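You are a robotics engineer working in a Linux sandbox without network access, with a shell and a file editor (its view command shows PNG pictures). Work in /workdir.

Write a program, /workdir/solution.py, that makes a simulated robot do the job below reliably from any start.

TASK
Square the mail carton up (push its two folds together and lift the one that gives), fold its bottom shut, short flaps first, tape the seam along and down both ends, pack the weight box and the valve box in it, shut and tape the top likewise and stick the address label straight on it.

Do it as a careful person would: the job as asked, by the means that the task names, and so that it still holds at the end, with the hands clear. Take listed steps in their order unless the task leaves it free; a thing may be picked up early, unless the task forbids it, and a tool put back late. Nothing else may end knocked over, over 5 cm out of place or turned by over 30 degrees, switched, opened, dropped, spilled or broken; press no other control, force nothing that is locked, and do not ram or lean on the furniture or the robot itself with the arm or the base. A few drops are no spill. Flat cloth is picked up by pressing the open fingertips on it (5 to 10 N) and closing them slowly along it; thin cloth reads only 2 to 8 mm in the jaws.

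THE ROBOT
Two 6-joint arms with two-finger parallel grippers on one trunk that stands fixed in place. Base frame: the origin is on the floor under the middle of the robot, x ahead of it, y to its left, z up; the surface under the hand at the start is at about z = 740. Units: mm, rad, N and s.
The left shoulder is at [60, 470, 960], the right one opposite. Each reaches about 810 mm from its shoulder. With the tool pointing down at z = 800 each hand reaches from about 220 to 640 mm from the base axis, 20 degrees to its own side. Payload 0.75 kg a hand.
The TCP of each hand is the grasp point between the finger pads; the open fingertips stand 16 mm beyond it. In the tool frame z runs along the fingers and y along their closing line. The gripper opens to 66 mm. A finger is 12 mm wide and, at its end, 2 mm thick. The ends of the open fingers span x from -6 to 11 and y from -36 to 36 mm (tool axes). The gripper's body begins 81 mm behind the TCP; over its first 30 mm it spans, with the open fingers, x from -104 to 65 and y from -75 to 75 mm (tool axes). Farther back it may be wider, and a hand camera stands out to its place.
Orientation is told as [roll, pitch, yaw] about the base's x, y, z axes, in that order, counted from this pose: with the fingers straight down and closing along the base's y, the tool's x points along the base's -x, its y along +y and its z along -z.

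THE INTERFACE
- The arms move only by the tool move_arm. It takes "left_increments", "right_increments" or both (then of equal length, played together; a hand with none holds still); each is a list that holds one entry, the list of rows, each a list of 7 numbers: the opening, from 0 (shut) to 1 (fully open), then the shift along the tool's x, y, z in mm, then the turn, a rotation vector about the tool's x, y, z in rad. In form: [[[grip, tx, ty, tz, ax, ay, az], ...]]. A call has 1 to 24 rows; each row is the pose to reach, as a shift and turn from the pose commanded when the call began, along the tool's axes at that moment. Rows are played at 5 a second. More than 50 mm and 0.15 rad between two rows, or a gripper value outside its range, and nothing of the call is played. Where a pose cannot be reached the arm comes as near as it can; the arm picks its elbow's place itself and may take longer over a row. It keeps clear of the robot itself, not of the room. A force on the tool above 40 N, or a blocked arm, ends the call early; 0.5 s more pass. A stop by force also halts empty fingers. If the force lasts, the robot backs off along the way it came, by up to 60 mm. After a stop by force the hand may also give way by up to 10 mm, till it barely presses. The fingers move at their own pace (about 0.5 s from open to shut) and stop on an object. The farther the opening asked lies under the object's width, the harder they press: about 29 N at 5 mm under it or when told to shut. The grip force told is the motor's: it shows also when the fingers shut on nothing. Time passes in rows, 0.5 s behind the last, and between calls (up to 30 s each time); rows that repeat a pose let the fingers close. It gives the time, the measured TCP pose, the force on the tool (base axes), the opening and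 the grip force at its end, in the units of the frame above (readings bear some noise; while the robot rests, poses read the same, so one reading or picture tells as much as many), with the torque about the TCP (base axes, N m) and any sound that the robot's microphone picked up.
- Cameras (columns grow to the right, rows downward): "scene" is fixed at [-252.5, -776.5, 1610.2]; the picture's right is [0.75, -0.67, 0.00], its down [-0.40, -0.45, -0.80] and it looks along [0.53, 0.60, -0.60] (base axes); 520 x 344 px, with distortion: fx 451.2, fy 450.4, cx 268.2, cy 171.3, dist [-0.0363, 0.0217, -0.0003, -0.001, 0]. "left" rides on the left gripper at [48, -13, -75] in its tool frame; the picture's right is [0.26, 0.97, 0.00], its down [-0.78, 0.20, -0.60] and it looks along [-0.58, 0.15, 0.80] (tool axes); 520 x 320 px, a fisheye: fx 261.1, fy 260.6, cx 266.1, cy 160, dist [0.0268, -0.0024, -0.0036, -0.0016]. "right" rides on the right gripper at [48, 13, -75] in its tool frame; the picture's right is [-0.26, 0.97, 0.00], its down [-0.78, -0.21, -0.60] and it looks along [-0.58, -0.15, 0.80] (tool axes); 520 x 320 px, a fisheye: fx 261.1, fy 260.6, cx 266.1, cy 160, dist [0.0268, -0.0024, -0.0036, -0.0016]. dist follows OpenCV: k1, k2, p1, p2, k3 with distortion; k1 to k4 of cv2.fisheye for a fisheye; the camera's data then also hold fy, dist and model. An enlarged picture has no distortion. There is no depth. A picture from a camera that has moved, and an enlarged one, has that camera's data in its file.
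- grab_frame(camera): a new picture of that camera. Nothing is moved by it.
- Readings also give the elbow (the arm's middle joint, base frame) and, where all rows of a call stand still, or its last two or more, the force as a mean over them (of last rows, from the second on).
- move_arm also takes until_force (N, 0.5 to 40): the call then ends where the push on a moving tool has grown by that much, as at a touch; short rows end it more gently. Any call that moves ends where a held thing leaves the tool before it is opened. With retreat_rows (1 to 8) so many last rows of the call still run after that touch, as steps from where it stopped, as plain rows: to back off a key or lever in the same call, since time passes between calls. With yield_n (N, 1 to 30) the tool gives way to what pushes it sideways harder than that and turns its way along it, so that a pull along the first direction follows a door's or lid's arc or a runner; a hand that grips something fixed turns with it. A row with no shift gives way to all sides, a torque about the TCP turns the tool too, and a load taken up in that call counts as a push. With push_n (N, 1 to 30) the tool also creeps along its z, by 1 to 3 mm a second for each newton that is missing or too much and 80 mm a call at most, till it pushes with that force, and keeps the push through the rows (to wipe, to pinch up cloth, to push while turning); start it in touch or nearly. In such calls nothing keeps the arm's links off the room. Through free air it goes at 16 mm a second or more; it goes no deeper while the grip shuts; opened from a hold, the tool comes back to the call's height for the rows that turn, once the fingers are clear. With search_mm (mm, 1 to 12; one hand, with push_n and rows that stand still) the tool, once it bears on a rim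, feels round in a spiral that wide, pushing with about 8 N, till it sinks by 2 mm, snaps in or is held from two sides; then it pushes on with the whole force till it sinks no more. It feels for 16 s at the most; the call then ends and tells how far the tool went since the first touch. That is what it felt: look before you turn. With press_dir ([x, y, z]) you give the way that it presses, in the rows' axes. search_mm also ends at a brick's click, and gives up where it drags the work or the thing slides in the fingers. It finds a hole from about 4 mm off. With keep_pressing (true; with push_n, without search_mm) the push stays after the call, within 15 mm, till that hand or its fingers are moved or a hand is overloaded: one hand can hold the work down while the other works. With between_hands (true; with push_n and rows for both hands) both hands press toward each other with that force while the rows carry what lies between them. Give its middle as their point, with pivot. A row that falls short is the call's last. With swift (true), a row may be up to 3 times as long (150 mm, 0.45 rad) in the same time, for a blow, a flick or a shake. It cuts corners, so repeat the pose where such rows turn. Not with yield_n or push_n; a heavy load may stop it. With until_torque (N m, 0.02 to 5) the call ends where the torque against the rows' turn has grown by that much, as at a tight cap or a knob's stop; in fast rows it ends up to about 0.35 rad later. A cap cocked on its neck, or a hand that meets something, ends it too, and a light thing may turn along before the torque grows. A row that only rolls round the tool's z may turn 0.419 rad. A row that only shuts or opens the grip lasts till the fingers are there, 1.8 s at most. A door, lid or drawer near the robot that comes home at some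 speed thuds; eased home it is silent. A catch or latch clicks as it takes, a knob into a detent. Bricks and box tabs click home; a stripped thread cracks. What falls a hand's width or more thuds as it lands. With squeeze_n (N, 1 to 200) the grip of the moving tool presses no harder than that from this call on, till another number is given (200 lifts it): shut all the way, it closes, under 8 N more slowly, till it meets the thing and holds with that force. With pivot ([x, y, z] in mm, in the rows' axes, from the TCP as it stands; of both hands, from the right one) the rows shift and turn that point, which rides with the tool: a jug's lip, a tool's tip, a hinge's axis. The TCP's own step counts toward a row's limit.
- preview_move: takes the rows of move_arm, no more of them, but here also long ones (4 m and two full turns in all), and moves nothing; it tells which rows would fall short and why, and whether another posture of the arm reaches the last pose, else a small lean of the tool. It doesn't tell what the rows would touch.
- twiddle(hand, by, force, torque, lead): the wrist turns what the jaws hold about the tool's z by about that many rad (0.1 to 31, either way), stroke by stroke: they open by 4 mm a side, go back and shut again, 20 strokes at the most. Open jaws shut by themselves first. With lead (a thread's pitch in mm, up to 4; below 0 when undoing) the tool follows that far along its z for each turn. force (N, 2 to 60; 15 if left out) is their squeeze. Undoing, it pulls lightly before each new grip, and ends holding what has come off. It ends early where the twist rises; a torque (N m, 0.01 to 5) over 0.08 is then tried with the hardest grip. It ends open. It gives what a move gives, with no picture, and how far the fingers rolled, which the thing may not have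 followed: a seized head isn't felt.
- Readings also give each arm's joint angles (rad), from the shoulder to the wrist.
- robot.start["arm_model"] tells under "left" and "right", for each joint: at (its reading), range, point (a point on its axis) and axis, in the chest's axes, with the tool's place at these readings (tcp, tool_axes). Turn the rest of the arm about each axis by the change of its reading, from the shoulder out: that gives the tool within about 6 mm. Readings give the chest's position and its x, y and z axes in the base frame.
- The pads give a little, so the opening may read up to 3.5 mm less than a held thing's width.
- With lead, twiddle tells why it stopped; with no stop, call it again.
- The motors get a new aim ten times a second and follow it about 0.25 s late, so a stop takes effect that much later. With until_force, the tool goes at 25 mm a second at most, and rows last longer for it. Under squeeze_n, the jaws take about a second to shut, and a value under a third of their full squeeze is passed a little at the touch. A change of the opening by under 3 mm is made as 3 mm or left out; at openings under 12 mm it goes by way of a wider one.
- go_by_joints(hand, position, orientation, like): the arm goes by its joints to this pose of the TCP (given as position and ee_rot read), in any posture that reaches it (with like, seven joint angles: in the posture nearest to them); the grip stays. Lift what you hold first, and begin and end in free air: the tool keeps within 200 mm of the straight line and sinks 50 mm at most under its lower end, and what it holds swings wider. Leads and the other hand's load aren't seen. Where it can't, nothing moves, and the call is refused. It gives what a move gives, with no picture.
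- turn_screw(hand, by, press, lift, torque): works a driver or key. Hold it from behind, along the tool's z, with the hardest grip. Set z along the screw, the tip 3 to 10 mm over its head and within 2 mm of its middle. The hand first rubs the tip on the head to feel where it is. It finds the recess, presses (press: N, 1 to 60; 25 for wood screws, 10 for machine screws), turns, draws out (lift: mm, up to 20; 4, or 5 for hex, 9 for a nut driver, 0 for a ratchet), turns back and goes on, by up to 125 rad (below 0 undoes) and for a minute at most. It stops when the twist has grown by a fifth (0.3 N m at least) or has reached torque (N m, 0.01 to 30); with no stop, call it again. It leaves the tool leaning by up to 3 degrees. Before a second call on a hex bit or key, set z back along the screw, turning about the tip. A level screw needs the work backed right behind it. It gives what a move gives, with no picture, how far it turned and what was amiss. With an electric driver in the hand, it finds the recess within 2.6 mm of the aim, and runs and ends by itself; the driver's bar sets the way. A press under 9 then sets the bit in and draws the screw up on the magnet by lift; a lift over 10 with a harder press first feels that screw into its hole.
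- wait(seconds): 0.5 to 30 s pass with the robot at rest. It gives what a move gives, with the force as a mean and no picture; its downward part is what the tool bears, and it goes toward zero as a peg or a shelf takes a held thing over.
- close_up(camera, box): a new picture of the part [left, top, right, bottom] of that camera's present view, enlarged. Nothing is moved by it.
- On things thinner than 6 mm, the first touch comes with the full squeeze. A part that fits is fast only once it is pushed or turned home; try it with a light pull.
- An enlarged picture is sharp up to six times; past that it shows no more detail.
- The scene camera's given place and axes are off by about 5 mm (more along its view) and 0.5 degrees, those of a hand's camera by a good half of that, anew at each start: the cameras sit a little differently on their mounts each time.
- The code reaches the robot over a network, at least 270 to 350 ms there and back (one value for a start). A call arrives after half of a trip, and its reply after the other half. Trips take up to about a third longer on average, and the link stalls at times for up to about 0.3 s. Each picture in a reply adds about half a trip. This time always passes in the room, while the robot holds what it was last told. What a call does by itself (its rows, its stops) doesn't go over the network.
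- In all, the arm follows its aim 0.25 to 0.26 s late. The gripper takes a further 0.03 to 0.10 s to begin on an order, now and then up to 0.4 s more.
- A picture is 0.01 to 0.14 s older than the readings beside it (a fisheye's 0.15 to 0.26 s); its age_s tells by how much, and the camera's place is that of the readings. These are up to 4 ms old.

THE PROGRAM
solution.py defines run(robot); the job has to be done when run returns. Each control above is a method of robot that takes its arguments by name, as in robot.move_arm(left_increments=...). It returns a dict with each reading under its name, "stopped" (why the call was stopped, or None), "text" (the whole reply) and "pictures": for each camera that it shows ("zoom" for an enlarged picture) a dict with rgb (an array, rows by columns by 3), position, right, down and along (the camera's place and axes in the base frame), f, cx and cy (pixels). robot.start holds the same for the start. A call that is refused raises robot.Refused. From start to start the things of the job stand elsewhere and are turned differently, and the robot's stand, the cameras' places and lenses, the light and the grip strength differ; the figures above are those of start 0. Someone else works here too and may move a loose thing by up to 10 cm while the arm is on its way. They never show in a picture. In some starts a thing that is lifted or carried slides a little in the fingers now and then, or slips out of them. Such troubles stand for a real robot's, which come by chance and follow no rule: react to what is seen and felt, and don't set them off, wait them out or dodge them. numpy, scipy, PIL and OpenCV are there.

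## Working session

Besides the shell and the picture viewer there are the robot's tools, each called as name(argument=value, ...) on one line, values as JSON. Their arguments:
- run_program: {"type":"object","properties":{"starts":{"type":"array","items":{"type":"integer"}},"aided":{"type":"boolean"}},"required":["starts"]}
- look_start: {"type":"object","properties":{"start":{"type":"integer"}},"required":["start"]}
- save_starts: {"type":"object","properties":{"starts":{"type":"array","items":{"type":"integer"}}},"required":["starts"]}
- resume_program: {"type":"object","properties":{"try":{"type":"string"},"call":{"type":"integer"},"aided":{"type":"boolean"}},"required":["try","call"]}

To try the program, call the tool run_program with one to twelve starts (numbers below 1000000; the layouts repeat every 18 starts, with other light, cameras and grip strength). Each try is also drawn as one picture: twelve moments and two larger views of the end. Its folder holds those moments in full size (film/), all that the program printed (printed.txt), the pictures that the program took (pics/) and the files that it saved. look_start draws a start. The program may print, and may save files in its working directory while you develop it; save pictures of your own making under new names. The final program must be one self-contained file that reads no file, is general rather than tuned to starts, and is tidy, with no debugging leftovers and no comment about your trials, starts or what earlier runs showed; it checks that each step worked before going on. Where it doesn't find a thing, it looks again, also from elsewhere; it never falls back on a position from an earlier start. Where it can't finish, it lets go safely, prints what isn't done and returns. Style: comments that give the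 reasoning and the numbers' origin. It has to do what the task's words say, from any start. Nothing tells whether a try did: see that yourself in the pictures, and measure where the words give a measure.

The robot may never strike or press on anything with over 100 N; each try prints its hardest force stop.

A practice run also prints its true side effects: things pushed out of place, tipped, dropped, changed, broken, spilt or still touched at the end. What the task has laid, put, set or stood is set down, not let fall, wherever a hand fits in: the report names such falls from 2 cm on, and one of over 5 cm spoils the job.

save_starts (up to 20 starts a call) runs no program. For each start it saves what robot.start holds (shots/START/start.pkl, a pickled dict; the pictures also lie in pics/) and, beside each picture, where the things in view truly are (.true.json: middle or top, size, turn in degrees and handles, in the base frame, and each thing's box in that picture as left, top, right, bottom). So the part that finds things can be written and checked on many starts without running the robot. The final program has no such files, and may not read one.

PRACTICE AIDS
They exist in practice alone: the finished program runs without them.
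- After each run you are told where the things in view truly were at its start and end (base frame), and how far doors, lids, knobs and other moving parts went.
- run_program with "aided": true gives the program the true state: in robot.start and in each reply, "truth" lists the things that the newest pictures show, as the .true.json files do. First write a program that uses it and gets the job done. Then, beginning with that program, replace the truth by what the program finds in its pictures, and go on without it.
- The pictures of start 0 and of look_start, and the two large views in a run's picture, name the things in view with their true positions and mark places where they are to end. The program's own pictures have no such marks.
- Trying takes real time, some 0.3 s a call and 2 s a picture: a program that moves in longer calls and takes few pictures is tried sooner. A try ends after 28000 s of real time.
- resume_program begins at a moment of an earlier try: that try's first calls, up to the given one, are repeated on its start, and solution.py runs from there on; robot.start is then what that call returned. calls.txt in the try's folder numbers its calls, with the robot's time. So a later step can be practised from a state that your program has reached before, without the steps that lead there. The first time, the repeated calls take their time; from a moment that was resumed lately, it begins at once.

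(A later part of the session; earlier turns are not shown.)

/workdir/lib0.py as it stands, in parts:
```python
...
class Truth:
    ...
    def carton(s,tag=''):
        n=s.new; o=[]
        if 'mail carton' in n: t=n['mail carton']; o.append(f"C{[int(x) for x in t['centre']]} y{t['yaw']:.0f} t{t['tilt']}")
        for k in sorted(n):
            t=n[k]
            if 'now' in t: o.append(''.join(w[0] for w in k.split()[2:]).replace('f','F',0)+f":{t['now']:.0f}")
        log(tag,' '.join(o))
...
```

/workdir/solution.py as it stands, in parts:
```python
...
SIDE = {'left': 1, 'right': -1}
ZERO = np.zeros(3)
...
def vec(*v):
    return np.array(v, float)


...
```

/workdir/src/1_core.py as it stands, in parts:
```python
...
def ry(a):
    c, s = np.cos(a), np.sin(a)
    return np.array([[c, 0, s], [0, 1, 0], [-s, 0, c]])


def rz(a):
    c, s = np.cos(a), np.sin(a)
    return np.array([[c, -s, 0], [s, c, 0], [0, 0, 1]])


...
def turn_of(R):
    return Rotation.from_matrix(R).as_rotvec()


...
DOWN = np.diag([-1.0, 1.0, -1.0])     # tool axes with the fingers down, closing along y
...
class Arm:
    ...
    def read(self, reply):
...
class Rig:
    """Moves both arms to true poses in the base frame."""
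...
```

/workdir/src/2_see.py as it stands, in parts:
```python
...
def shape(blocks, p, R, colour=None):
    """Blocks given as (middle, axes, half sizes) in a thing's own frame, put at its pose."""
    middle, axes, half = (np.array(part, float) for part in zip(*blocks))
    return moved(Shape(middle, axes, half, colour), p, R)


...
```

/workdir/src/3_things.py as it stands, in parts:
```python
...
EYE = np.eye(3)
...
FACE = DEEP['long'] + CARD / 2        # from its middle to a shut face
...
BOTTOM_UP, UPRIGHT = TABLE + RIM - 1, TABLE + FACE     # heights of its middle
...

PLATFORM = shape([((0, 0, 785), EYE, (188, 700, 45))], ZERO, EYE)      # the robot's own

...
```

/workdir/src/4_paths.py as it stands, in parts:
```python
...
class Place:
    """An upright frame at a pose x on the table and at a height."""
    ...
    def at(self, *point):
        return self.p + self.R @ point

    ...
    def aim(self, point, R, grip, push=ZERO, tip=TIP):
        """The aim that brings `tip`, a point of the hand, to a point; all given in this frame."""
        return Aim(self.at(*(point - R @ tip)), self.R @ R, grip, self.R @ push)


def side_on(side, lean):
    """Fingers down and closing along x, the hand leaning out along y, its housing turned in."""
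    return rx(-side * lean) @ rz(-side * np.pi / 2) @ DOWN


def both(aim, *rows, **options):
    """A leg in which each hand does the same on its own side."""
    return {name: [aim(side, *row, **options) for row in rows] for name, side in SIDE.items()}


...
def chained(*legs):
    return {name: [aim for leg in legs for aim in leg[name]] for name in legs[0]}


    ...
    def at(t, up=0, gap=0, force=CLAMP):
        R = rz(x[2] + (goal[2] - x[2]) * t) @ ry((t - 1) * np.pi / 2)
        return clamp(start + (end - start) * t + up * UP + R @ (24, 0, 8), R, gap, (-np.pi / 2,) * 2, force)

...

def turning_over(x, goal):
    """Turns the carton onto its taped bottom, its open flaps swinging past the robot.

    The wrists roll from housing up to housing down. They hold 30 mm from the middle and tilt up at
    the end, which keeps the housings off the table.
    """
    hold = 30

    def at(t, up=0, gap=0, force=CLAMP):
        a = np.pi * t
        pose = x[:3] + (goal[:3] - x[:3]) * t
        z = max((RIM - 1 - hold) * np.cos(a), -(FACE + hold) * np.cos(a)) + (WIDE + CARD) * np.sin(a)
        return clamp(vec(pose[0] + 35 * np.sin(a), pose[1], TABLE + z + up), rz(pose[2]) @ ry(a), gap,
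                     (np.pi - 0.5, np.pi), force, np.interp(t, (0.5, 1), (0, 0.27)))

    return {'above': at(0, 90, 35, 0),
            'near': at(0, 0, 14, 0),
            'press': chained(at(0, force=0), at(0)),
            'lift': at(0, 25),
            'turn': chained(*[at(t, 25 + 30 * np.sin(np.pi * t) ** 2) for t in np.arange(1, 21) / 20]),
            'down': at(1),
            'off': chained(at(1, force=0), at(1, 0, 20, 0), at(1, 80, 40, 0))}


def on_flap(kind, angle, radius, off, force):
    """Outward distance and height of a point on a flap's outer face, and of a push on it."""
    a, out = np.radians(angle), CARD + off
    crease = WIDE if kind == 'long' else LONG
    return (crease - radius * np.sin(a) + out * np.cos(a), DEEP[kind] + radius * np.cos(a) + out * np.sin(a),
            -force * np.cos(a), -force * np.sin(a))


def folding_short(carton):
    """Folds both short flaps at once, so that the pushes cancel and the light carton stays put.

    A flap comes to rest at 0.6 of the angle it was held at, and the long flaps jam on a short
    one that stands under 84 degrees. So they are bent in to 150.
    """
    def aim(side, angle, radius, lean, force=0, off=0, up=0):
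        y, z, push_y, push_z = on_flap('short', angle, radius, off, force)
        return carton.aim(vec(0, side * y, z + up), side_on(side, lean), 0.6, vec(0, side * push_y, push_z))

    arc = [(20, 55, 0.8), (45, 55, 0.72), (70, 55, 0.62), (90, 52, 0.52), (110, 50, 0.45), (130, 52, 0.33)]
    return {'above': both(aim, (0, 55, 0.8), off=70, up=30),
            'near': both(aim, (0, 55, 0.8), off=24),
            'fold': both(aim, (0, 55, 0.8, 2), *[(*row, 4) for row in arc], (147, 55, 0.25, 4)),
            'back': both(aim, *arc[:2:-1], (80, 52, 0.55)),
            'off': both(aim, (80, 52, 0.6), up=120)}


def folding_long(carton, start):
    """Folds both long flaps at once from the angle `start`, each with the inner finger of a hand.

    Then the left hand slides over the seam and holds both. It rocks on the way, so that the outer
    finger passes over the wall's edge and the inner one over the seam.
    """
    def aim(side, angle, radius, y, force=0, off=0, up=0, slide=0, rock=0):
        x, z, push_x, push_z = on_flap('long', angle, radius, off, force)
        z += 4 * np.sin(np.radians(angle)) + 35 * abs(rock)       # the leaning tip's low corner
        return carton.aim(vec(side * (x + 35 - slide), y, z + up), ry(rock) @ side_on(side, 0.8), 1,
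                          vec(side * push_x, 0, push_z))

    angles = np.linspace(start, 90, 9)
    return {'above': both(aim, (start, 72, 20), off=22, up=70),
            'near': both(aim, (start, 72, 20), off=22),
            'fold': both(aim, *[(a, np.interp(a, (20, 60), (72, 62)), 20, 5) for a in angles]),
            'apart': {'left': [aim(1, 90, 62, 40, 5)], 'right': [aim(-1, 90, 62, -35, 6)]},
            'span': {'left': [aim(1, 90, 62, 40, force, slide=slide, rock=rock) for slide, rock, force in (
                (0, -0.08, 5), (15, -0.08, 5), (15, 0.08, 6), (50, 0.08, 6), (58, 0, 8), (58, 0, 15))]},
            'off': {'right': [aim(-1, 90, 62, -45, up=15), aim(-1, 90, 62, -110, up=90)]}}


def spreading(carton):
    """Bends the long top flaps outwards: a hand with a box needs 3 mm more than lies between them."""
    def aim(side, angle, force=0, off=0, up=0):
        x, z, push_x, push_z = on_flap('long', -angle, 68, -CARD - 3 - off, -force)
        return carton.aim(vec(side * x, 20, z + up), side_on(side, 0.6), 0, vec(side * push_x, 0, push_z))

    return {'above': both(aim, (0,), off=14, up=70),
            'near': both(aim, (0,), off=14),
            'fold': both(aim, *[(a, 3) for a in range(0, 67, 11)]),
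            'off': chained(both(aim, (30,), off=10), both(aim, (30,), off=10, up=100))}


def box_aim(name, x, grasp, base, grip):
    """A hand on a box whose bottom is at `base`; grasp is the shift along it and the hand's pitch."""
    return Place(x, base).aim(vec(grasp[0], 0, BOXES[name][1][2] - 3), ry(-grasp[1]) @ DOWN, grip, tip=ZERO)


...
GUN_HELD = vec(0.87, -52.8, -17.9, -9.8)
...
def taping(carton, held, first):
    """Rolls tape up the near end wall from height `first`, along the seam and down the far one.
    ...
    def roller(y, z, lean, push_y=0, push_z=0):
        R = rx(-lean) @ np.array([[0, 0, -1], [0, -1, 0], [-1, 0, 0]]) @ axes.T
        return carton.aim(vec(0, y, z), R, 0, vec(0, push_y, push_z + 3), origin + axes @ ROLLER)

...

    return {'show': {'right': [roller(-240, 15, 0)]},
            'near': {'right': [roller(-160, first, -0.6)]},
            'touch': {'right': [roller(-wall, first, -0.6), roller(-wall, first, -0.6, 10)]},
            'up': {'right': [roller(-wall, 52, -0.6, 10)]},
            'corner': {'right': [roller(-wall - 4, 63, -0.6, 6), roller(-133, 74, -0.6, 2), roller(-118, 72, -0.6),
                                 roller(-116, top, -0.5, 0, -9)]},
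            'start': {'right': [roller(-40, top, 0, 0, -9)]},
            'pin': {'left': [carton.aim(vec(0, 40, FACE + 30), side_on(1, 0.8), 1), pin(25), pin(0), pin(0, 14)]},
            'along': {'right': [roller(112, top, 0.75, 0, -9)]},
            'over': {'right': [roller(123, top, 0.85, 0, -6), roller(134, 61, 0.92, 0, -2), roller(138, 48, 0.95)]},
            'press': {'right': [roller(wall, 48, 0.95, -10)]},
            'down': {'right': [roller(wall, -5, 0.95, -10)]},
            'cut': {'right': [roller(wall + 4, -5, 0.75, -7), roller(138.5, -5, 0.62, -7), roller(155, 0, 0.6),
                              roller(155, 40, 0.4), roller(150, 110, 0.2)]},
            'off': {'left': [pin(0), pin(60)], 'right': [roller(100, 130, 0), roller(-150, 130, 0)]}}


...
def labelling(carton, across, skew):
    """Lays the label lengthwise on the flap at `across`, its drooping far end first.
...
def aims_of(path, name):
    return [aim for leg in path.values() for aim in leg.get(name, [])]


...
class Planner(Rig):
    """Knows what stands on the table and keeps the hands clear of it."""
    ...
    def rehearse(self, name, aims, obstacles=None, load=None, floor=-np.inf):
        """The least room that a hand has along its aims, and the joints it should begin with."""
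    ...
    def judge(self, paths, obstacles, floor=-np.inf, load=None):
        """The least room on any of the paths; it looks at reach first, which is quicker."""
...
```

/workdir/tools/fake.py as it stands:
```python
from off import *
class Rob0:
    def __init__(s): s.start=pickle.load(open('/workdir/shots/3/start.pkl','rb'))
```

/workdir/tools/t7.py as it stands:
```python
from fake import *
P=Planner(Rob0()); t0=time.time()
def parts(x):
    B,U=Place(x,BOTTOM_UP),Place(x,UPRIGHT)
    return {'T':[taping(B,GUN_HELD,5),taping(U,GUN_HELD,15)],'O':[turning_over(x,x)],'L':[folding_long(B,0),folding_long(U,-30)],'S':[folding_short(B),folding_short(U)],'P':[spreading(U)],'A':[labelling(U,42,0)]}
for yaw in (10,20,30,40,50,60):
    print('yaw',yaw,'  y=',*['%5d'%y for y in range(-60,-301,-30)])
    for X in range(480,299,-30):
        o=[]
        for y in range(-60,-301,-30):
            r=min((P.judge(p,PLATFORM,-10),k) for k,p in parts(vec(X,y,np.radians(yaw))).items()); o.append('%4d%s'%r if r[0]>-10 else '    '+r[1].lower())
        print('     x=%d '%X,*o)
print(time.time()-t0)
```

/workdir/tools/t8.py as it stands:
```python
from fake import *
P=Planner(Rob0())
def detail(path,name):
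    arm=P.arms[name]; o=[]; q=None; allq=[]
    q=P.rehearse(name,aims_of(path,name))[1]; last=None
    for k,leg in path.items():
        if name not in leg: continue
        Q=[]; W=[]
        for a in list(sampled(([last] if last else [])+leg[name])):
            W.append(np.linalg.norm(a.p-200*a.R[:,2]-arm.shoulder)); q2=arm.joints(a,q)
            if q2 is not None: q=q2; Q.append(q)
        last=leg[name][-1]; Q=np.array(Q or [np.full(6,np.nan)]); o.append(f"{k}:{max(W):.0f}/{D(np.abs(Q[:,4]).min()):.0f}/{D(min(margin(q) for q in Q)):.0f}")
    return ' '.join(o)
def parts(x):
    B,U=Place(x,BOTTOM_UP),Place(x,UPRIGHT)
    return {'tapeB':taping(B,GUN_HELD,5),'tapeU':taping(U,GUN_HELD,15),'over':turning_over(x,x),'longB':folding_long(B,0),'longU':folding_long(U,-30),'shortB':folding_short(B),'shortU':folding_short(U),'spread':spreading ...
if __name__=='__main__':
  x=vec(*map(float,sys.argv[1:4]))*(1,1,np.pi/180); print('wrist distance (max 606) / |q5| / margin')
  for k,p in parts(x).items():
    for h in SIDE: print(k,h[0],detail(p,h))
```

```bash
cd /workdir; python3 - <<'E'
s=open('src/4_paths.py').read()
s=s.replace("both(aim, (start, 72, 20), off=22, up=70)","both(aim, (start, 72, 55), off=22, up=45)").replace("both(aim, (start, 72, 20), off=22)","both(aim, (start, 72, 55), off=22)").replace("(72, 62)), 20, 5)","(72, 62)), 55, 5)")
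s=s.replace("'apart': {'left': [aim(1, 90, 62, 40, 5)], 'right': [aim(-1, 90, 62, -35, 6)]}","'apart': {'right': [aim(-1, 90, 62, -15, 6)]}").replace("aim(1, 90, 62, 40, force,","aim(1, 90, 62, 55, force,").replace("aim(-1, 90, 62, -45, up=15), aim(-1, 90, 62, -110, up=90)","aim(-1, 90, 62, -25, up=15), aim(-1, 90, 62, -100, up=90)")
s=s.replace("vec(0, 40, FACE + 30)","vec(0, 55, FACE + 30)")
s=s.replace("vec(side * x, 20, z + up), side_on(side, 0.6)","vec(side * x, 55, z + up), side_on(side, 0.7)").replace("both(aim, (0,), off=14, up=70)","both(aim, (0,), off=14, up=50)").replace("both(aim, (30,), off=10, up=100)","both(aim, (30,), off=10, up=60)")
s=s.replace("'above': at(0, 90, 35, 0)","'above': at(0, 30, 45, 0)").replace("at(1, 80, 40, 0)","at(1, 50, 40, 0)")
s=s.replace("(80, 52, 0.6), up=120","(80, 52, 0.7), up=110")
open('src/4_paths.py','w').write(s)
s=open('tools/t7.py').read().replace("labelling(U,42,0)","labelling(U,-42,0)").replace("(10,20,30,40,50,60)","(15,25,32,39,46)").replace("range(-60,-301,-30)","range(-80,-261,-20)").replace("range(480,299,-30)","range(460,299,-20)")
open('tools/t7.py','w').write(s)
E
cd tools; python3 t7.py
```

```text
yaw 15   y=   -80  -100  -120  -140  -160  -180  -200  -220  -240  -260
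     x=460      l     l     l     l     l     l     l     l     a     a
     x=440      l     l     l     l     l     l     l     l     l     a
     x=420      t     t     l     l     l     l     l     l     l     a
     x=400      t     t     t     l     l     l     l     l     l     l
     x=380      t     t     t     t     l     l     l     l     l     l
     x=360      t     t     t     t     t     l     l     l     l     l
     x=340      t     t     t     t     t     t     l     l     l     l
     x=320      t     t     t     t     t     t     t     l     l     l
     x=300      t     t     t     t     t     a     t     t     l     l
yaw 25   y=   -80  -100  -120  -140  -160  -180  -200  -220  -240  -260
     x=460      t     t     t     l     l     l     l     l     a     a
     x=440      t     t     t     t     l     l     l     l     l     a
     x=420      t     t     t     t     t     l     l     l     l     a
     x=400      t     t     t     t     t     s     l     l     l     a
     x=380      t     t     t     t     t     t     s     l     l     l
     x=360      t     t     t     t     t     t     s     s     l     l
     x=340      t     t     t     t     t     t     t     s     l     l
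     x=320      t     t     t     t     t     t     t     s     s     l
     x=300      t     t     l     t     t     t     t     o     s     s
yaw 32   y=   -80  -100  -120  -140  -160  -180  -200  -220  -240  -260
     x=460      o     o     o     o     o     l     l     l     a     a
     x=440      s     t     a     t     s     s     l     l     a     a
     x=420      t     t     t     t     t     s     s     l     l     a
     x=400      t     t     t     t     t     s     s     l     l     a
     x=380      t     t     t     t     t     o     s     s     l     a
     x=360      l     t     t     t     t     o     s     s     s     l
     x=340      t     l     t     t     t     o     o     s     s     s
     x=320      t     t     t     t     t     o     o     s     s     s
     x=300      t     t     t     t     t     o     o     s     s     s
yaw 39   y=   -80  -100  -120  -140  -160  -180  -200  -220  -240  -260
     x=460      o     o     o     o     o     o     l     a     a     a
     x=440      o     o     o     o     o     o     o     l     a     a
     x=420      o     o     o     o     o     o     o     o     a     a
     x=400      t     o     t     o     o     s     s     s     a     a
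     x=380      t     t     t     o     o     o     s     s     s     a
     x=360      t     t     t     o     o     o     s     s     s     a
     x=340      t     t     t     o     o     o     s     s     s     a
     x=320      t     t     t     o     o     o     o     s     s     a
     x=300      t     t     t     t     o     o     o     s     s     a
yaw 46   y=   -80  -100  -120  -140  -160  -180  -200  -220  -240  -260
     x=460      o     o     o     o     o     o     a     a     a     a
     x=440      o     o     o     o     o     o     o     a     a     a
     x=420      o     o     o     o     o     o     o     a     a     a
     x=400      o     o     o     o     o     o     o     a     a     a
     x=380      o     o     o     s     s     s     s     s     a     a
     x=360      t     o     o     o     o     o     s     s     a     a
     x=340      t     o     o     o     o     o     s     s     a     a
     x=320      t     o     o     o     o     o     s     s     a     a
     x=300      t     t     o     o     o     o     o     s     a     a
45.195329904556274
```

```bash
cd /workdir/tools; cat > t9.py <<'E'
from t8 import *
x=vec(*map(float,sys.argv[1:4]))*(1,1,np.pi/180)
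for k,p in parts(x).items():
    print(k,[(h[0],round(P.rehearse(h,aims_of(p,h))[0]),round(P.rehearse(h,aims_of(p,h),PLATFORM)[0])) for h in SIDE])
E
python3 t9.py 382 -173 34;python3 t9.py 400 -160 34; python3 t8.py 400 -160 34 | grep "tapeB r\|over\|shortB l"
```

```text
tapeB [('l', 20, 20), ('r', 20, 20)]
tapeU [('l', 20, 20), ('r', 20, 20)]
over [('l', 20, -27), ('r', 12, 12)]
longB [('l', 20, 20), ('r', 20, 20)]
longU [('l', 19, 19), ('r', 20, 20)]
shortB [('l', 20, 20), ('r', 20, 20)]
shortU [('l', 17, 17), ('r', 20, 20)]
spread [('l', 20, 20), ('r', 20, 20)]
label [('l', 16, 16), ('r', 20, 20)]
tapeB [('l', 20, 20), ('r', -99, -99)]
tapeU [('l', 20, 20), ('r', 20, 20)]
over [('l', 20, -13), ('r', 5, 5)]
longB [('l', 20, 20), ('r', 20, 20)]
longU [('l', 18, 18), ('r', 20, 20)]
shortB [('l', 20, 20), ('r', 20, 20)]
shortU [('l', 13, 13), ('r', 20, 20)]
spread [('l', 20, 20), ('r', 20, 20)]
label [('l', 12, 12), ('r', 20, 20)]
tapeB r show:482/54/63 near:498/54/48 touch:498/69/48 up:501/69/52 corner:513/70/50 start:495/54/56 along:576/54/33 over:607/93/11 press:607/102/16 down:602/97/16 cut:588/80/19 off:562/67/45
tapeU r show:439/41/61 near:475/41/43 touch:475/62/43 up:468/62/47 corner:476/60/49 start:455/39/56 along:544/39/36 over:586/84/17 press:586/94/17 down:581/91/16 cut:574/66/16 off:511/51/58
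over l above:346/71/32 near:383/69/24 press:396/67/23 lift:396/64/23 turn:402/49/27 down:402/49/26 off:402/51/26
over r above:561/119/5 near:561/115/4 press:550/114/4 lift:543/114/5 turn:571/104/3 down:534/103/10 off:550/103/8
shortB l above:421/27/65 near:449/25/55 fold:590/25/17 back:590/52/17 off:567/52/31
```

```bash
cd /workdir; python3 - <<'E'
s=open('src/4_paths.py').read()
s=s.replace("def turning_over(x, goal):","def turning_over(x, goal, roll=-0.5):").replace("(np.pi - 0.5, np.pi), force","(np.pi + roll, np.pi), force")
open('src/4_paths.py','w').write(s)
E
cat > tools/t7.py <<'E'
from fake import *
P=Planner(Rob0()); t0=time.time()
def parts(x,top):
    B,U=Place(x,BOTTOM_UP),Place(x,UPRIGHT)
    if not top: o=turning_over(x,x); return {'T':[taping(B,GUN_HELD,5)],'O':[{k:o[k] for k in ('above','near','press','lift')}],'L':[folding_long(B,0)],'S':[folding_short(B)]}
    o=turning_over(x,x,float(sys.argv[2])); return {'T':[taping(U,GUN_HELD,15)],'O':[{k:o[k] for k in ('down','off')}],'L':[folding_long(U,-30)],'S':[folding_short(U)],'P':[spreading(U)],'A':[labelling(U,-42,0)]}
top=int(sys.argv[1])
for yaws in ((10,18,26),(32,38,44)):
    print(*['yaw%d '%yaw+''.join('%5d'%y for y in range(-100,-241,-20)) for yaw in yaws],sep=' |')
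    for X in range(460,319,-20):
        L=[]
        for yaw in yaws:
            o=[]
            for y in range(-100,-241,-20):
                r=min((P.judge(p,PLATFORM,-10),k) for k,p in parts(vec(X,y,np.radians(yaw)),top).items()); o.append('%4d%s'%r if r[0]>-10 else '    '+r[1].lower())
            L.append('x=%d '%X+''.join(o))
        print(*L,sep=' |')
E
cd tools; python3 t7.py 0 > /tmp/a & python3 t7.py 1 0 >/tmp/b; wait; cat /tmp/a /tmp/b
```

```text
yaw10  -100 -120 -140 -160 -180 -200 -220 -240 |yaw18  -100 -120 -140 -160 -180 -200 -220 -240 |yaw26  -100 -120 -140 -160 -180 -200 -220 -240
x=460     l    l    l    l    l    l    l    l |x=460     l    l    l    l    l    l    l    l |x=460     t    t    l    l    l    l    l    l
x=440     l    l    l    l    l    l    l    l |x=440     t    l    l    l    l    l    l    l |x=440     t    t    t    l    l    l    l    l
x=420     l    l    l    l    l    l    l    l |x=420     t    t    l    l    l    l    l    l |x=420     t    t    t    t    l    l    l    l
x=400     l    l    l    l    l    l    l    l |x=400     t    t    t    l    l    l    l    l |x=400     t    t    t    t    s    l    l    l
x=380     t    t    l    l    l    l    l    l |x=380     t    t    t    t    l    l    l    l |x=380     t    t    t    t    t    s    l    l
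x=360     t    t    t    l    l    l    l    l |x=360     t    t    t    t    t    l    l    l |x=360     t    t    t    t    t    s    s    l
x=340     t    t    t    t    l    l    l    l |x=340     t    t    t    t    t    t    l    l |x=340     t    t    t    t    t    t    s    s
x=320     t    t    t    t    t    l    l    l |x=320     t    t    t    t    t    t    s    l |x=320     t    t    t    t    t    t    s    s
yaw32  -100 -120 -140 -160 -180 -200 -220 -240 |yaw38  -100 -120 -140 -160 -180 -200 -220 -240 |yaw44  -100 -120 -140 -160 -180 -200 -220 -240
x=460     o    o    o    o    l    l    l    l |x=460     o    o    o    o    o    l    l    l |x=460     o    o    o    o    o    o    l    l
x=440     t    t    t    s    s    l    l    l |x=440     o    o    o    o    o    o    l    l |x=440     o    o    o    o    o    o    o    l
x=420     t    t    t    t    s    s    l    l |x=420     o    s    s    s    s    s    s    l |x=420     o    o    o    o    o    o    o    l
x=400     t    t    t    t    s    s    l    l |x=400     t    t    o    o    s    s    s    l |x=400     o    o    o    o    o    o    o    o
x=380     t    t    t    t    o    s    s    l |x=380     t    t    o    o    o    s    s    s |x=380     s    o    o    o    o    s    s    s
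x=360     t    t    t    t    o    s    s    s |x=360     t    t    o    o    o    s    s    s |x=360     t    o    o    o    o    s    s    s
x=340     t    t    t    t    o    o    s    s |x=340     t    t    t    o    o    o    s    s |x=340     t    o    o    o    o    s    s    s
x=320     t    t    t    t    o    o    s    s |x=320     t    t    t    o    o    o    s    s |x=320     t    o    o    o    o    o    s    s
yaw10  -100 -120 -140 -160 -180 -200 -220 -240 |yaw18  -100 -120 -140 -160 -180 -200 -220 -240 |yaw26  -100 -120 -140 -160 -180 -200 -220 -240
x=460     l    l    l    l    l    l    l    a |x=460     l    l    l    l    l    l    l    a |x=460     t    t    t    s    l    l    l    a
x=440     l    l    l    l    l    l    l    l |x=440     t    t    l    l    l    l    l    l |x=440     t    t    t    t    p    l    l    l
x=420     l    l    l    l    l    l    l    l |x=420     t    t    t    l    l    l    l    l |x=420     t    t    t    t    t    p    l    l
x=400     t    l    l    l    l    l    l    l |x=400     t    t    t    t    l    l    l    l |x=400     t    t    t    t    t    s    p    l
x=380     t    t    t    l    l    l    l    l |x=380     t    t    t    t    t    l    l    l |x=380     t    t    t    a    t    t    s    p
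x=360     t    t    t    t    l    l    l    l |x=360     t    t    t    t    t    t    l    l |x=360     t    t    t    t    t  -7O    s    s
x=340     t    t    t    t    t    l    l    l |x=340     t    t    t    t    t    t    s    l |x=340     t    t    t    t    t    o    s    s
x=320     t    t    t    t    t    t    l    l |x=320     t    t    t    t    t    t    t    s |x=320     l    t    t    t    t    o    o    s
yaw32  -100 -120 -140 -160 -180 -200 -220 -240 |yaw38  -100 -120 -140 -160 -180 -200 -220 -240 |yaw44  -100 -120 -140 -160 -180 -200 -220 -240
x=460     t    t    t    s    s    l    l    a |x=460     o    o    o    o    o    o    a    a |x=460     o    o    o    o    o    o    a    a
x=440     t    a    t  -4O    s    s    p    a |x=440     s    s    s    s    s    s    p    a |x=440     o    o    o    o    o    o    a    a
x=420     t    t    t   0O   0S    s    p    l |x=420     t  -5O  -4O  -3O    s    s    s    a |x=420     o    o    s    s    s    s    a    a
x=400     t    t    t   3O   3O    s    s    p |x=400     t    o    o    o    o    s    s    a |x=400     o    o    o    o    o    s    s    a
x=380     t    t    t  -7O  -7O  -7O    s    s |x=380     t    o    o    o    o    s    s    s |x=380     o    o    o    o    o    s    s    a
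x=360     t    t    t    o    o    o    s    s |x=360     t    o    o    o    o    o    s    s |x=360     o    o    o    o    o    o    s    a
x=340     l    t    t    o    o    o    s    s |x=340     t    o    o    o    o    o    s    s |x=340     o    o    o    o    o    o    s    a
x=320     t    t    t    o    o    o    o    s |x=320     t    t    o    o    o    o    s    s |x=320     o    o    o    o    o    o    s    s
```

```bash
cd /workdir
cp solution.py /tmp/sol_keep.py; cat src/1_core.py > solution.py; cat >> solution.py <<'E'
def run(robot):
    g=Rig(robot); a=g.left; f=open('log.txt','w')
    def prev(P,R):
        p0,R0=a.sent; rows=[np.r_[0,R0.T@(p-p0),turn_of(R0.T@R)].tolist() for p in P]
        try: return robot.preview_move(left_increments=[rows])['text']
        except Exception as e: return repr(e)
    for y in (100,):
      for x in (120,160,175,190,205,220):
        print('down',x,y,prev([vec(x,y,z) for z in range(900,750,-10)],DOWN)[:420],file=f)
    R=rz(np.pi)@ry(-1.2)@DOWN
    for z in (770,800,830):
        print('back',z,prev([vec(260,200,950)]+[vec(x,200,z) for x in range(260,150,-10)],ry(.5)@DOWN)[:420],file=f)
E
python3 - <<'E'
import cv2,numpy as np
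ims=[cv2.imread(f'/workdir/shots/{s}/pics/000_scene.png') for s in (3,4,13)]
cv2.imwrite('/workdir/pics/m.png',np.hstack(ims))
E
```

```text
(no output)
```

run_program(starts=[3], aided=true)

```text
start 3: the program ran to its end; ended at 3 s after 9 calls; force stops 0; side effects: none; picture: runs/068_start3/film.png
truly, at the start (base frame, mm): mail carton middle [390.0, -115.0, 742.0], turned -90.0 degrees; weight box middle [420.0, 183.0, 758.0], turned -107.0 degrees; mail carton inside top [345.0, -115.0, 828.0], turned -90.0 degrees; valve box middle [277.0, 147.0, 760.0], turned 64.0 degrees; address label middle [515.0, 130.0, 815.0], turned -90.0 degrees; mail carton left bottom flap middle [300.0, -80.0, 749.0], turned to 0.0 degrees (shut 90.0, open 0.0); label feeder middle [541.0, 130.0, 777.0], turned -90.0 degrees; mail carton front bottom flap middle [296.0, -115.0, 742.0], turned to 0.0 degrees (shut 90.0, open 0.0); mail carton left wall middle [390.0, -80.0, 749.0], turned to 2.0 degrees (shut 90.0, open 0.0); mail carton back bottom flap middle [296.0, -285.0, 752.0], turned to 0.0 degrees (shut 90.0, open 0.0); mail carton left top flap middle [480.0, -80.0, 749.0], turned to 0.0 degrees (shut 90.0, open 0.0); mail carton back wall middle [390.0, -285.0, 752.0], turned to 178.0 degrees (shut 90.0, open 0.0); mail carton front top flap middle [484.0, -115.0, 742.0], turned to 0.0 degrees (shut 90.0, open 0.0); mail carton back top flap middle [484.0, -285.0, 752.0], turned to 0.0 degrees (shut 90.0, open 0.0)
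truly, at the end (base frame, mm): mail carton middle [390.0, -115.0, 742.0], turned -90.0 degrees; weight box middle [420.0, 183.0, 758.0], turned -107.0 degrees; mail carton inside top [345.0, -115.0, 828.0], turned -90.0 degrees; valve box middle [277.0, 147.0, 760.0], turned 64.0 degrees; address label middle [515.0, 130.0, 815.0], turned -90.0 degrees; mail carton left bottom flap middle [300.0, -80.0, 749.0], turned to 0.0 degrees (shut 90.0, open 0.0); label feeder middle [541.0, 130.0, 777.0], turned -90.0 degrees; mail carton front bottom flap middle [296.0, -115.0, 742.0], turned to 0.0 degrees (shut 90.0, open 0.0); mail carton left wall middle [390.0, -80.0, 749.0], turned to 2.0 degrees (shut 90.0, open 0.0); mail carton back bottom flap middle [296.0, -285.0, 752.0], turned to 0.0 degrees (shut 90.0, open 0.0); mail carton left top flap middle [480.0, -80.0, 749.0], turned to 0.0 degrees (shut 90.0, open 0.0); mail carton back wall middle [390.0, -285.0, 752.0], turned to 178.0 degrees (shut 90.0, open 0.0); mail carton front top flap middle [484.0, -115.0, 742.0], turned to 0.0 degrees (shut 90.0, open 0.0); mail carton back top flap middle [484.0, -285.0, 752.0], turned to 0.0 degrees (shut 90.0, open 0.0)
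truly, parts that move: mail carton left bottom flap turns from 90 (shut) to 0 (open) degrees: 0 at the start, 0 to 0 on the way, 0 at the end; mail carton front bottom flap turns from 90 (shut) to 0 (open) degrees: 0 at the start, 0 to 0 on the way, 0 at the end; mail carton left wall turns from 90 (shut) to 0 (open) degrees: 2 at the start, 2 to 2 on the way, 2 at the end; mail carton back bottom flap turns from 90 (shut) to 0 (open) degrees: 0 at the start, 0 to 0 on the way, 0 at the end; mail carton left top flap turns from 90 (shut) to 0 (open) degrees: 0 at the start, 0 to 0 on the way, 0 at the end; mail carton back wall turns from 90 (shut) to 0 (open) degrees: 178 at the start, 178 to 178 on the way, 178 at the end; mail carton front top flap turns from 90 (shut) to 0 (open) degrees: 0 at the start, 0 to 0 on the way, 0 at the end; mail carton back top flap turns from 90 (shut) to 0 (open) degrees: 0 at the start, 0 to 0 on the way, 0 at the end
```

```bash
cd /workdir; cat runs/068*/log.txt
```

```text
down 120 100 left hand would fall short: row 6, 7, 8, 9, 10, 11, 12, 13, 14, 15 (row 6: the arm would meet the robot's body; short by 6.0 mm and 0.0 rad; no clear posture reaches the last pose from here)
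down 160 100 left hand would fall short: row 6, 7, 8, 9, 10, 11, 12, 13, 14, 15 (row 6: the arm would meet the robot's body; short by 5.0 mm and 0.0 rad; no clear posture reaches the last pose from here)
down 175 100 left hand would fall short: row 6, 7, 8, 9, 10, 11, 12, 13, 14, 15 (row 6: the arm would meet the robot's body; short by 5.0 mm and 0.0 rad; no clear posture reaches the last pose from here)
down 190 100 left hand would fall short: row 9, 10, 11, 12, 13, 14, 15 (row 9: the arm would meet the robot's body; short by 7.0 mm and 0.0 rad; no clear posture reaches the last pose from here; it does with the tool turned by [-0.367, 0.367, 0.0] rad about the base axes)
down 205 100 left hand would fall short: row 15 (row 15: the arm would meet the robot's body; short by 8.0 mm and 0.0 rad; no clear posture reaches the last pose from here; it does with the tool turned by [-0.192, 0.192, 0.0] rad about the base axes)
down 220 100 left hand would fall short: row 15 (row 15: the arm would meet the robot's body; short by 8.0 mm and 0.0 rad; no clear posture reaches the last pose from here; it does with the tool turned by [-0.192, 0.192, 0.0] rad about the base axes)
back 770 left hand would fall short: row 10, 11, 12 (row 10: the arm would meet the robot's body; short by 7.0 mm and 0.0 rad; no clear posture reaches the last pose from here)
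back 800 left hand would fall short: row 9, 10, 11, 12 (row 9: the arm would meet the robot's body; short by 4.0 mm and 0.0 rad; no clear posture reaches the last pose from here)
back 830 left hand would fall short: row 9, 10, 11, 12 (row 9: the arm would meet the robot's body; short by 4.0 mm and 0.0 rad; no clear posture reaches the last pose from here)
```

View /workdir/pics/m.png

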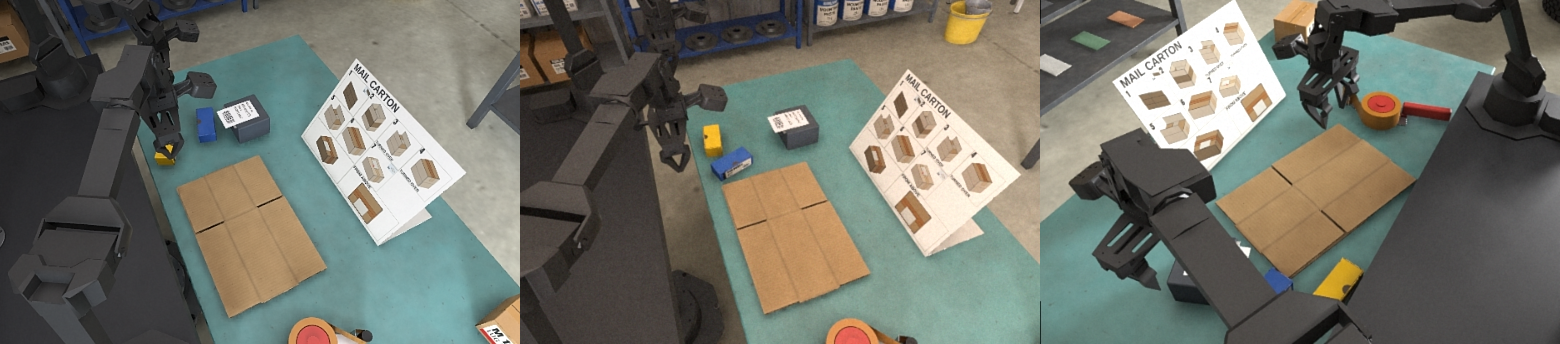

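```bash
cd /workdir; python3 - <<'E'
s=open('src/3_things.py').read()
s=s.replace("shape([((0, 0, 785), EYE, (188, 700, 45))], ZERO, EYE)      # the robot's own","shape([((0, 0, 805), EYE, (181, 700, 34))], ZERO, EYE)      # the robot's own, with its margin")
open('src/3_things.py','w').write(s)
s=open('src/4_paths.py').read()
a=s.index("    def aim(side, angle, radius, lean, force=0, off=0, up=0):"); b=s.index("def folding_long")
s=s[:a]+'''    def aim(side, angle, force=0, off=0, up=0):
        y, z, push_y, push_z = on_flap('short', angle, np.interp(angle, (70, 110, 147), (55, 50, 54)), off, force)
        # Leaning keeps the two housings apart; deep in, the finger has to be steeper than the flap.
        lean = np.interp(angle, (0, 90, 147), (0.75, 0.58, 0.38) if side > 0 else (0.6, 0.5, 0.28))
        return carton.aim(vec(0, side * y, z + up), side_on(side, lean), 0.6, vec(0, side * push_y, push_z))

    return {'above': both(aim, (0,), off=55, up=30),
            'near': both(aim, (0,), off=22),
            'fold': both(aim, (0, 2), *[(a, 4) for a in (20, 45, 70, 90, 110, 130, 147)]),
            'back': both(aim, (130,), (110,), (80,)),
            'off': both(aim, (45,), off=25, up=60)}


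'''+s[b:]
s=s.replace('''        z += 4 * np.sin(np.radians(angle)) + 35 * abs(rock)       # the leaning tip's low corner
        return carton.aim(vec(side * (x + 35 - slide), y, z + up), ry(rock) @ side_on(side, 0.8), 1,''','''        z += 4 * np.sin(np.radians(angle)) + 35 * abs(rock)       # the leaning tip's low corner
        lean = np.interp(angle, (30, 90), (1.0, 0.85)) if side > 0 else 0.8      # the left one reaches far
        return carton.aim(vec(side * (x + 35 - slide), y, z + up), ry(rock) @ side_on(side, lean), 1,''')
s=s.replace("FACE + 30), side_on(1, 0.8), 1)","FACE + 30), side_on(1, 0.85), 1)")
s=s.replace("vec(side * x, 55, z + up), side_on(side, 0.7)","vec(side * x, 60, z + up), side_on(side, 0.8)")
s=s.replace("roller(134, 61, 0.92, 0, -2), roller(138, 48, 0.95)","roller(134, 61, 0.88, 0, -2), roller(138, 48, 0.9)").replace("0.95, -10","0.9, -10").replace("roller(123, top, 0.85","roller(123, top, 0.82")
s=s.replace("chained(at(1, force=0), at(1, 0, 20, 0), at(1, 50, 40, 0))","chained(at(1, force=0), at(1, 0, 12, 0), at(1, 60, 30, 0))").replace("'above': at(0, 30, 45, 0)","'above': at(0, 30, 36, 0)")
open('src/4_paths.py','w').write(s)
s=open('tools/t7.py').read().replace("((10,18,26),(32,38,44))","((22,28,34),)").replace("range(460,319,-20)","range(460,359,-20)").replace("range(-100,-241,-20)","range(-120,-241,-20)").replace("o=turning_over(x,x); return","o=turning_over(x,x,float(sys.argv[2])); return")
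open('tools/t7.py','w').write(s)
E
cd tools; python3 t7.py 0 0.15 > /tmp/a & python3 t7.py 1 0.15 >/tmp/b; wait; cat /tmp/a /tmp/b; cat > t9.py <<'E'
from t8 import *
x=vec(*map(float,sys.argv[1:4]))*(1,1,np.pi/180)
for r in (-.5,-.25,0,.15,.3,.5):
    p=turning_over(x,x,r); print(r,[(k,round(P.rehearse('left',p[k]['left'])[0]),round(P.rehearse('left',p[k]['left'],PLATFORM)[0])) for k in p], round(P.rehearse('left',aims_of(p,'left'))[0]))
E
python3 t9.py 395 -185 28
```

```text
yaw22  -120 -140 -160 -180 -200 -220 -240 |yaw28  -120 -140 -160 -180 -200 -220 -240 |yaw34  -120 -140 -160 -180 -200 -220 -240
x=460     t    t    t    l    l    l    l |x=460     t    t    t    s    l    l    l |x=460     o    o    o    o    o    o    l
x=440     t    t    t    t    l    l    l |x=440     t    t    t    t    s    l    l |x=440     t    t    t    t    s    s    s
x=420     t    t    t    t    s    l    l |x=420     t    t    t    t    t    s    l |x=420     t    t  -5O    t    s    s    s
x=400     t    t    t    t    t    s    l |x=400     t    t    t    t    t    s    s |x=400     t    t    o    o    t    s    s
x=380     t    t    t    t    t    t    s |x=380     t    t    t    t    t    t    s |x=380     t    t    o    o    o    s    s
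x=360     t    t    t    t    t    t    s |x=360     t    t    t    t    t    t    s |x=360     t    t    o    o    o    t    s
yaw22  -120 -140 -160 -180 -200 -220 -240 |yaw28  -120 -140 -160 -180 -200 -220 -240 |yaw34  -120 -140 -160 -180 -200 -220 -240
x=460     t    t    t    l    l    l    a |x=460     t    t    t    t    s    p    a |x=460     t    o    t    t    t    s    a
x=440     t    t    t    t    p    l    l |x=440     t    t    t    t    t    a    a |x=440     t  -1O   0O    t    t    s    a
x=420     t    t    t    t    t    p    l |x=420     t    t    t    t    t    s    p |x=420     t   0L   1O   4L    t    s    a
x=400     t    t    t    a    t    t    p |x=400     t    a    t   0A    t    t    s |x=400     l  -3L  -2L   0L   4L    t    s
x=380     t    t    t    t    t    t    s |x=380     t    t    t   3A   4A    t    s |x=380     l    o    o    o    o    o    s
x=360     t    t    t    t    t    t    t |x=360     t    t    t  -4O  -4O    t    t |x=360     t    o    o    o    o    o    s
-0.5 [('above', 20, 9), ('near', 20, 6), ('press', 20, 11), ('lift', 20, 20), ('turn', 20, 19), ('down', 20, 3), ('off', 20, -3)] 20
-0.25 [('above', 20, 3), ('near', 20, 7), ('press', 20, 13), ('lift', 20, 19), ('turn', 20, 20), ('down', 20, 7), ('off', 20, 4)] 20
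0 [('above', 20, 5), ('near', 20, 6), ('press', 20, 12), ('lift', 20, 12), ('turn', -6, -6), ('down', -5, -5), ('off', -5, -5)] -7
0.15 [('above', 20, 9), ('near', 20, 2), ('press', 20, 8), ('lift', 20, 10), ('turn', -99, -99), ('down', 9, 9), ('off', 9, 9)] -99
0.3 [('above', 20, 11), ('near', 20, -1), ('press', 20, 5), ('lift', 20, 12), ('turn', -99, -99), ('down', 20, 20), ('off', 20, 20)] -99
0.5 [('above', 20, 13), ('near', 20, -4), ('press', 20, 2), ('lift', 20, 19), ('turn', -99, -99), ('down', 20, 20), ('off', 20, 15)] -99
```

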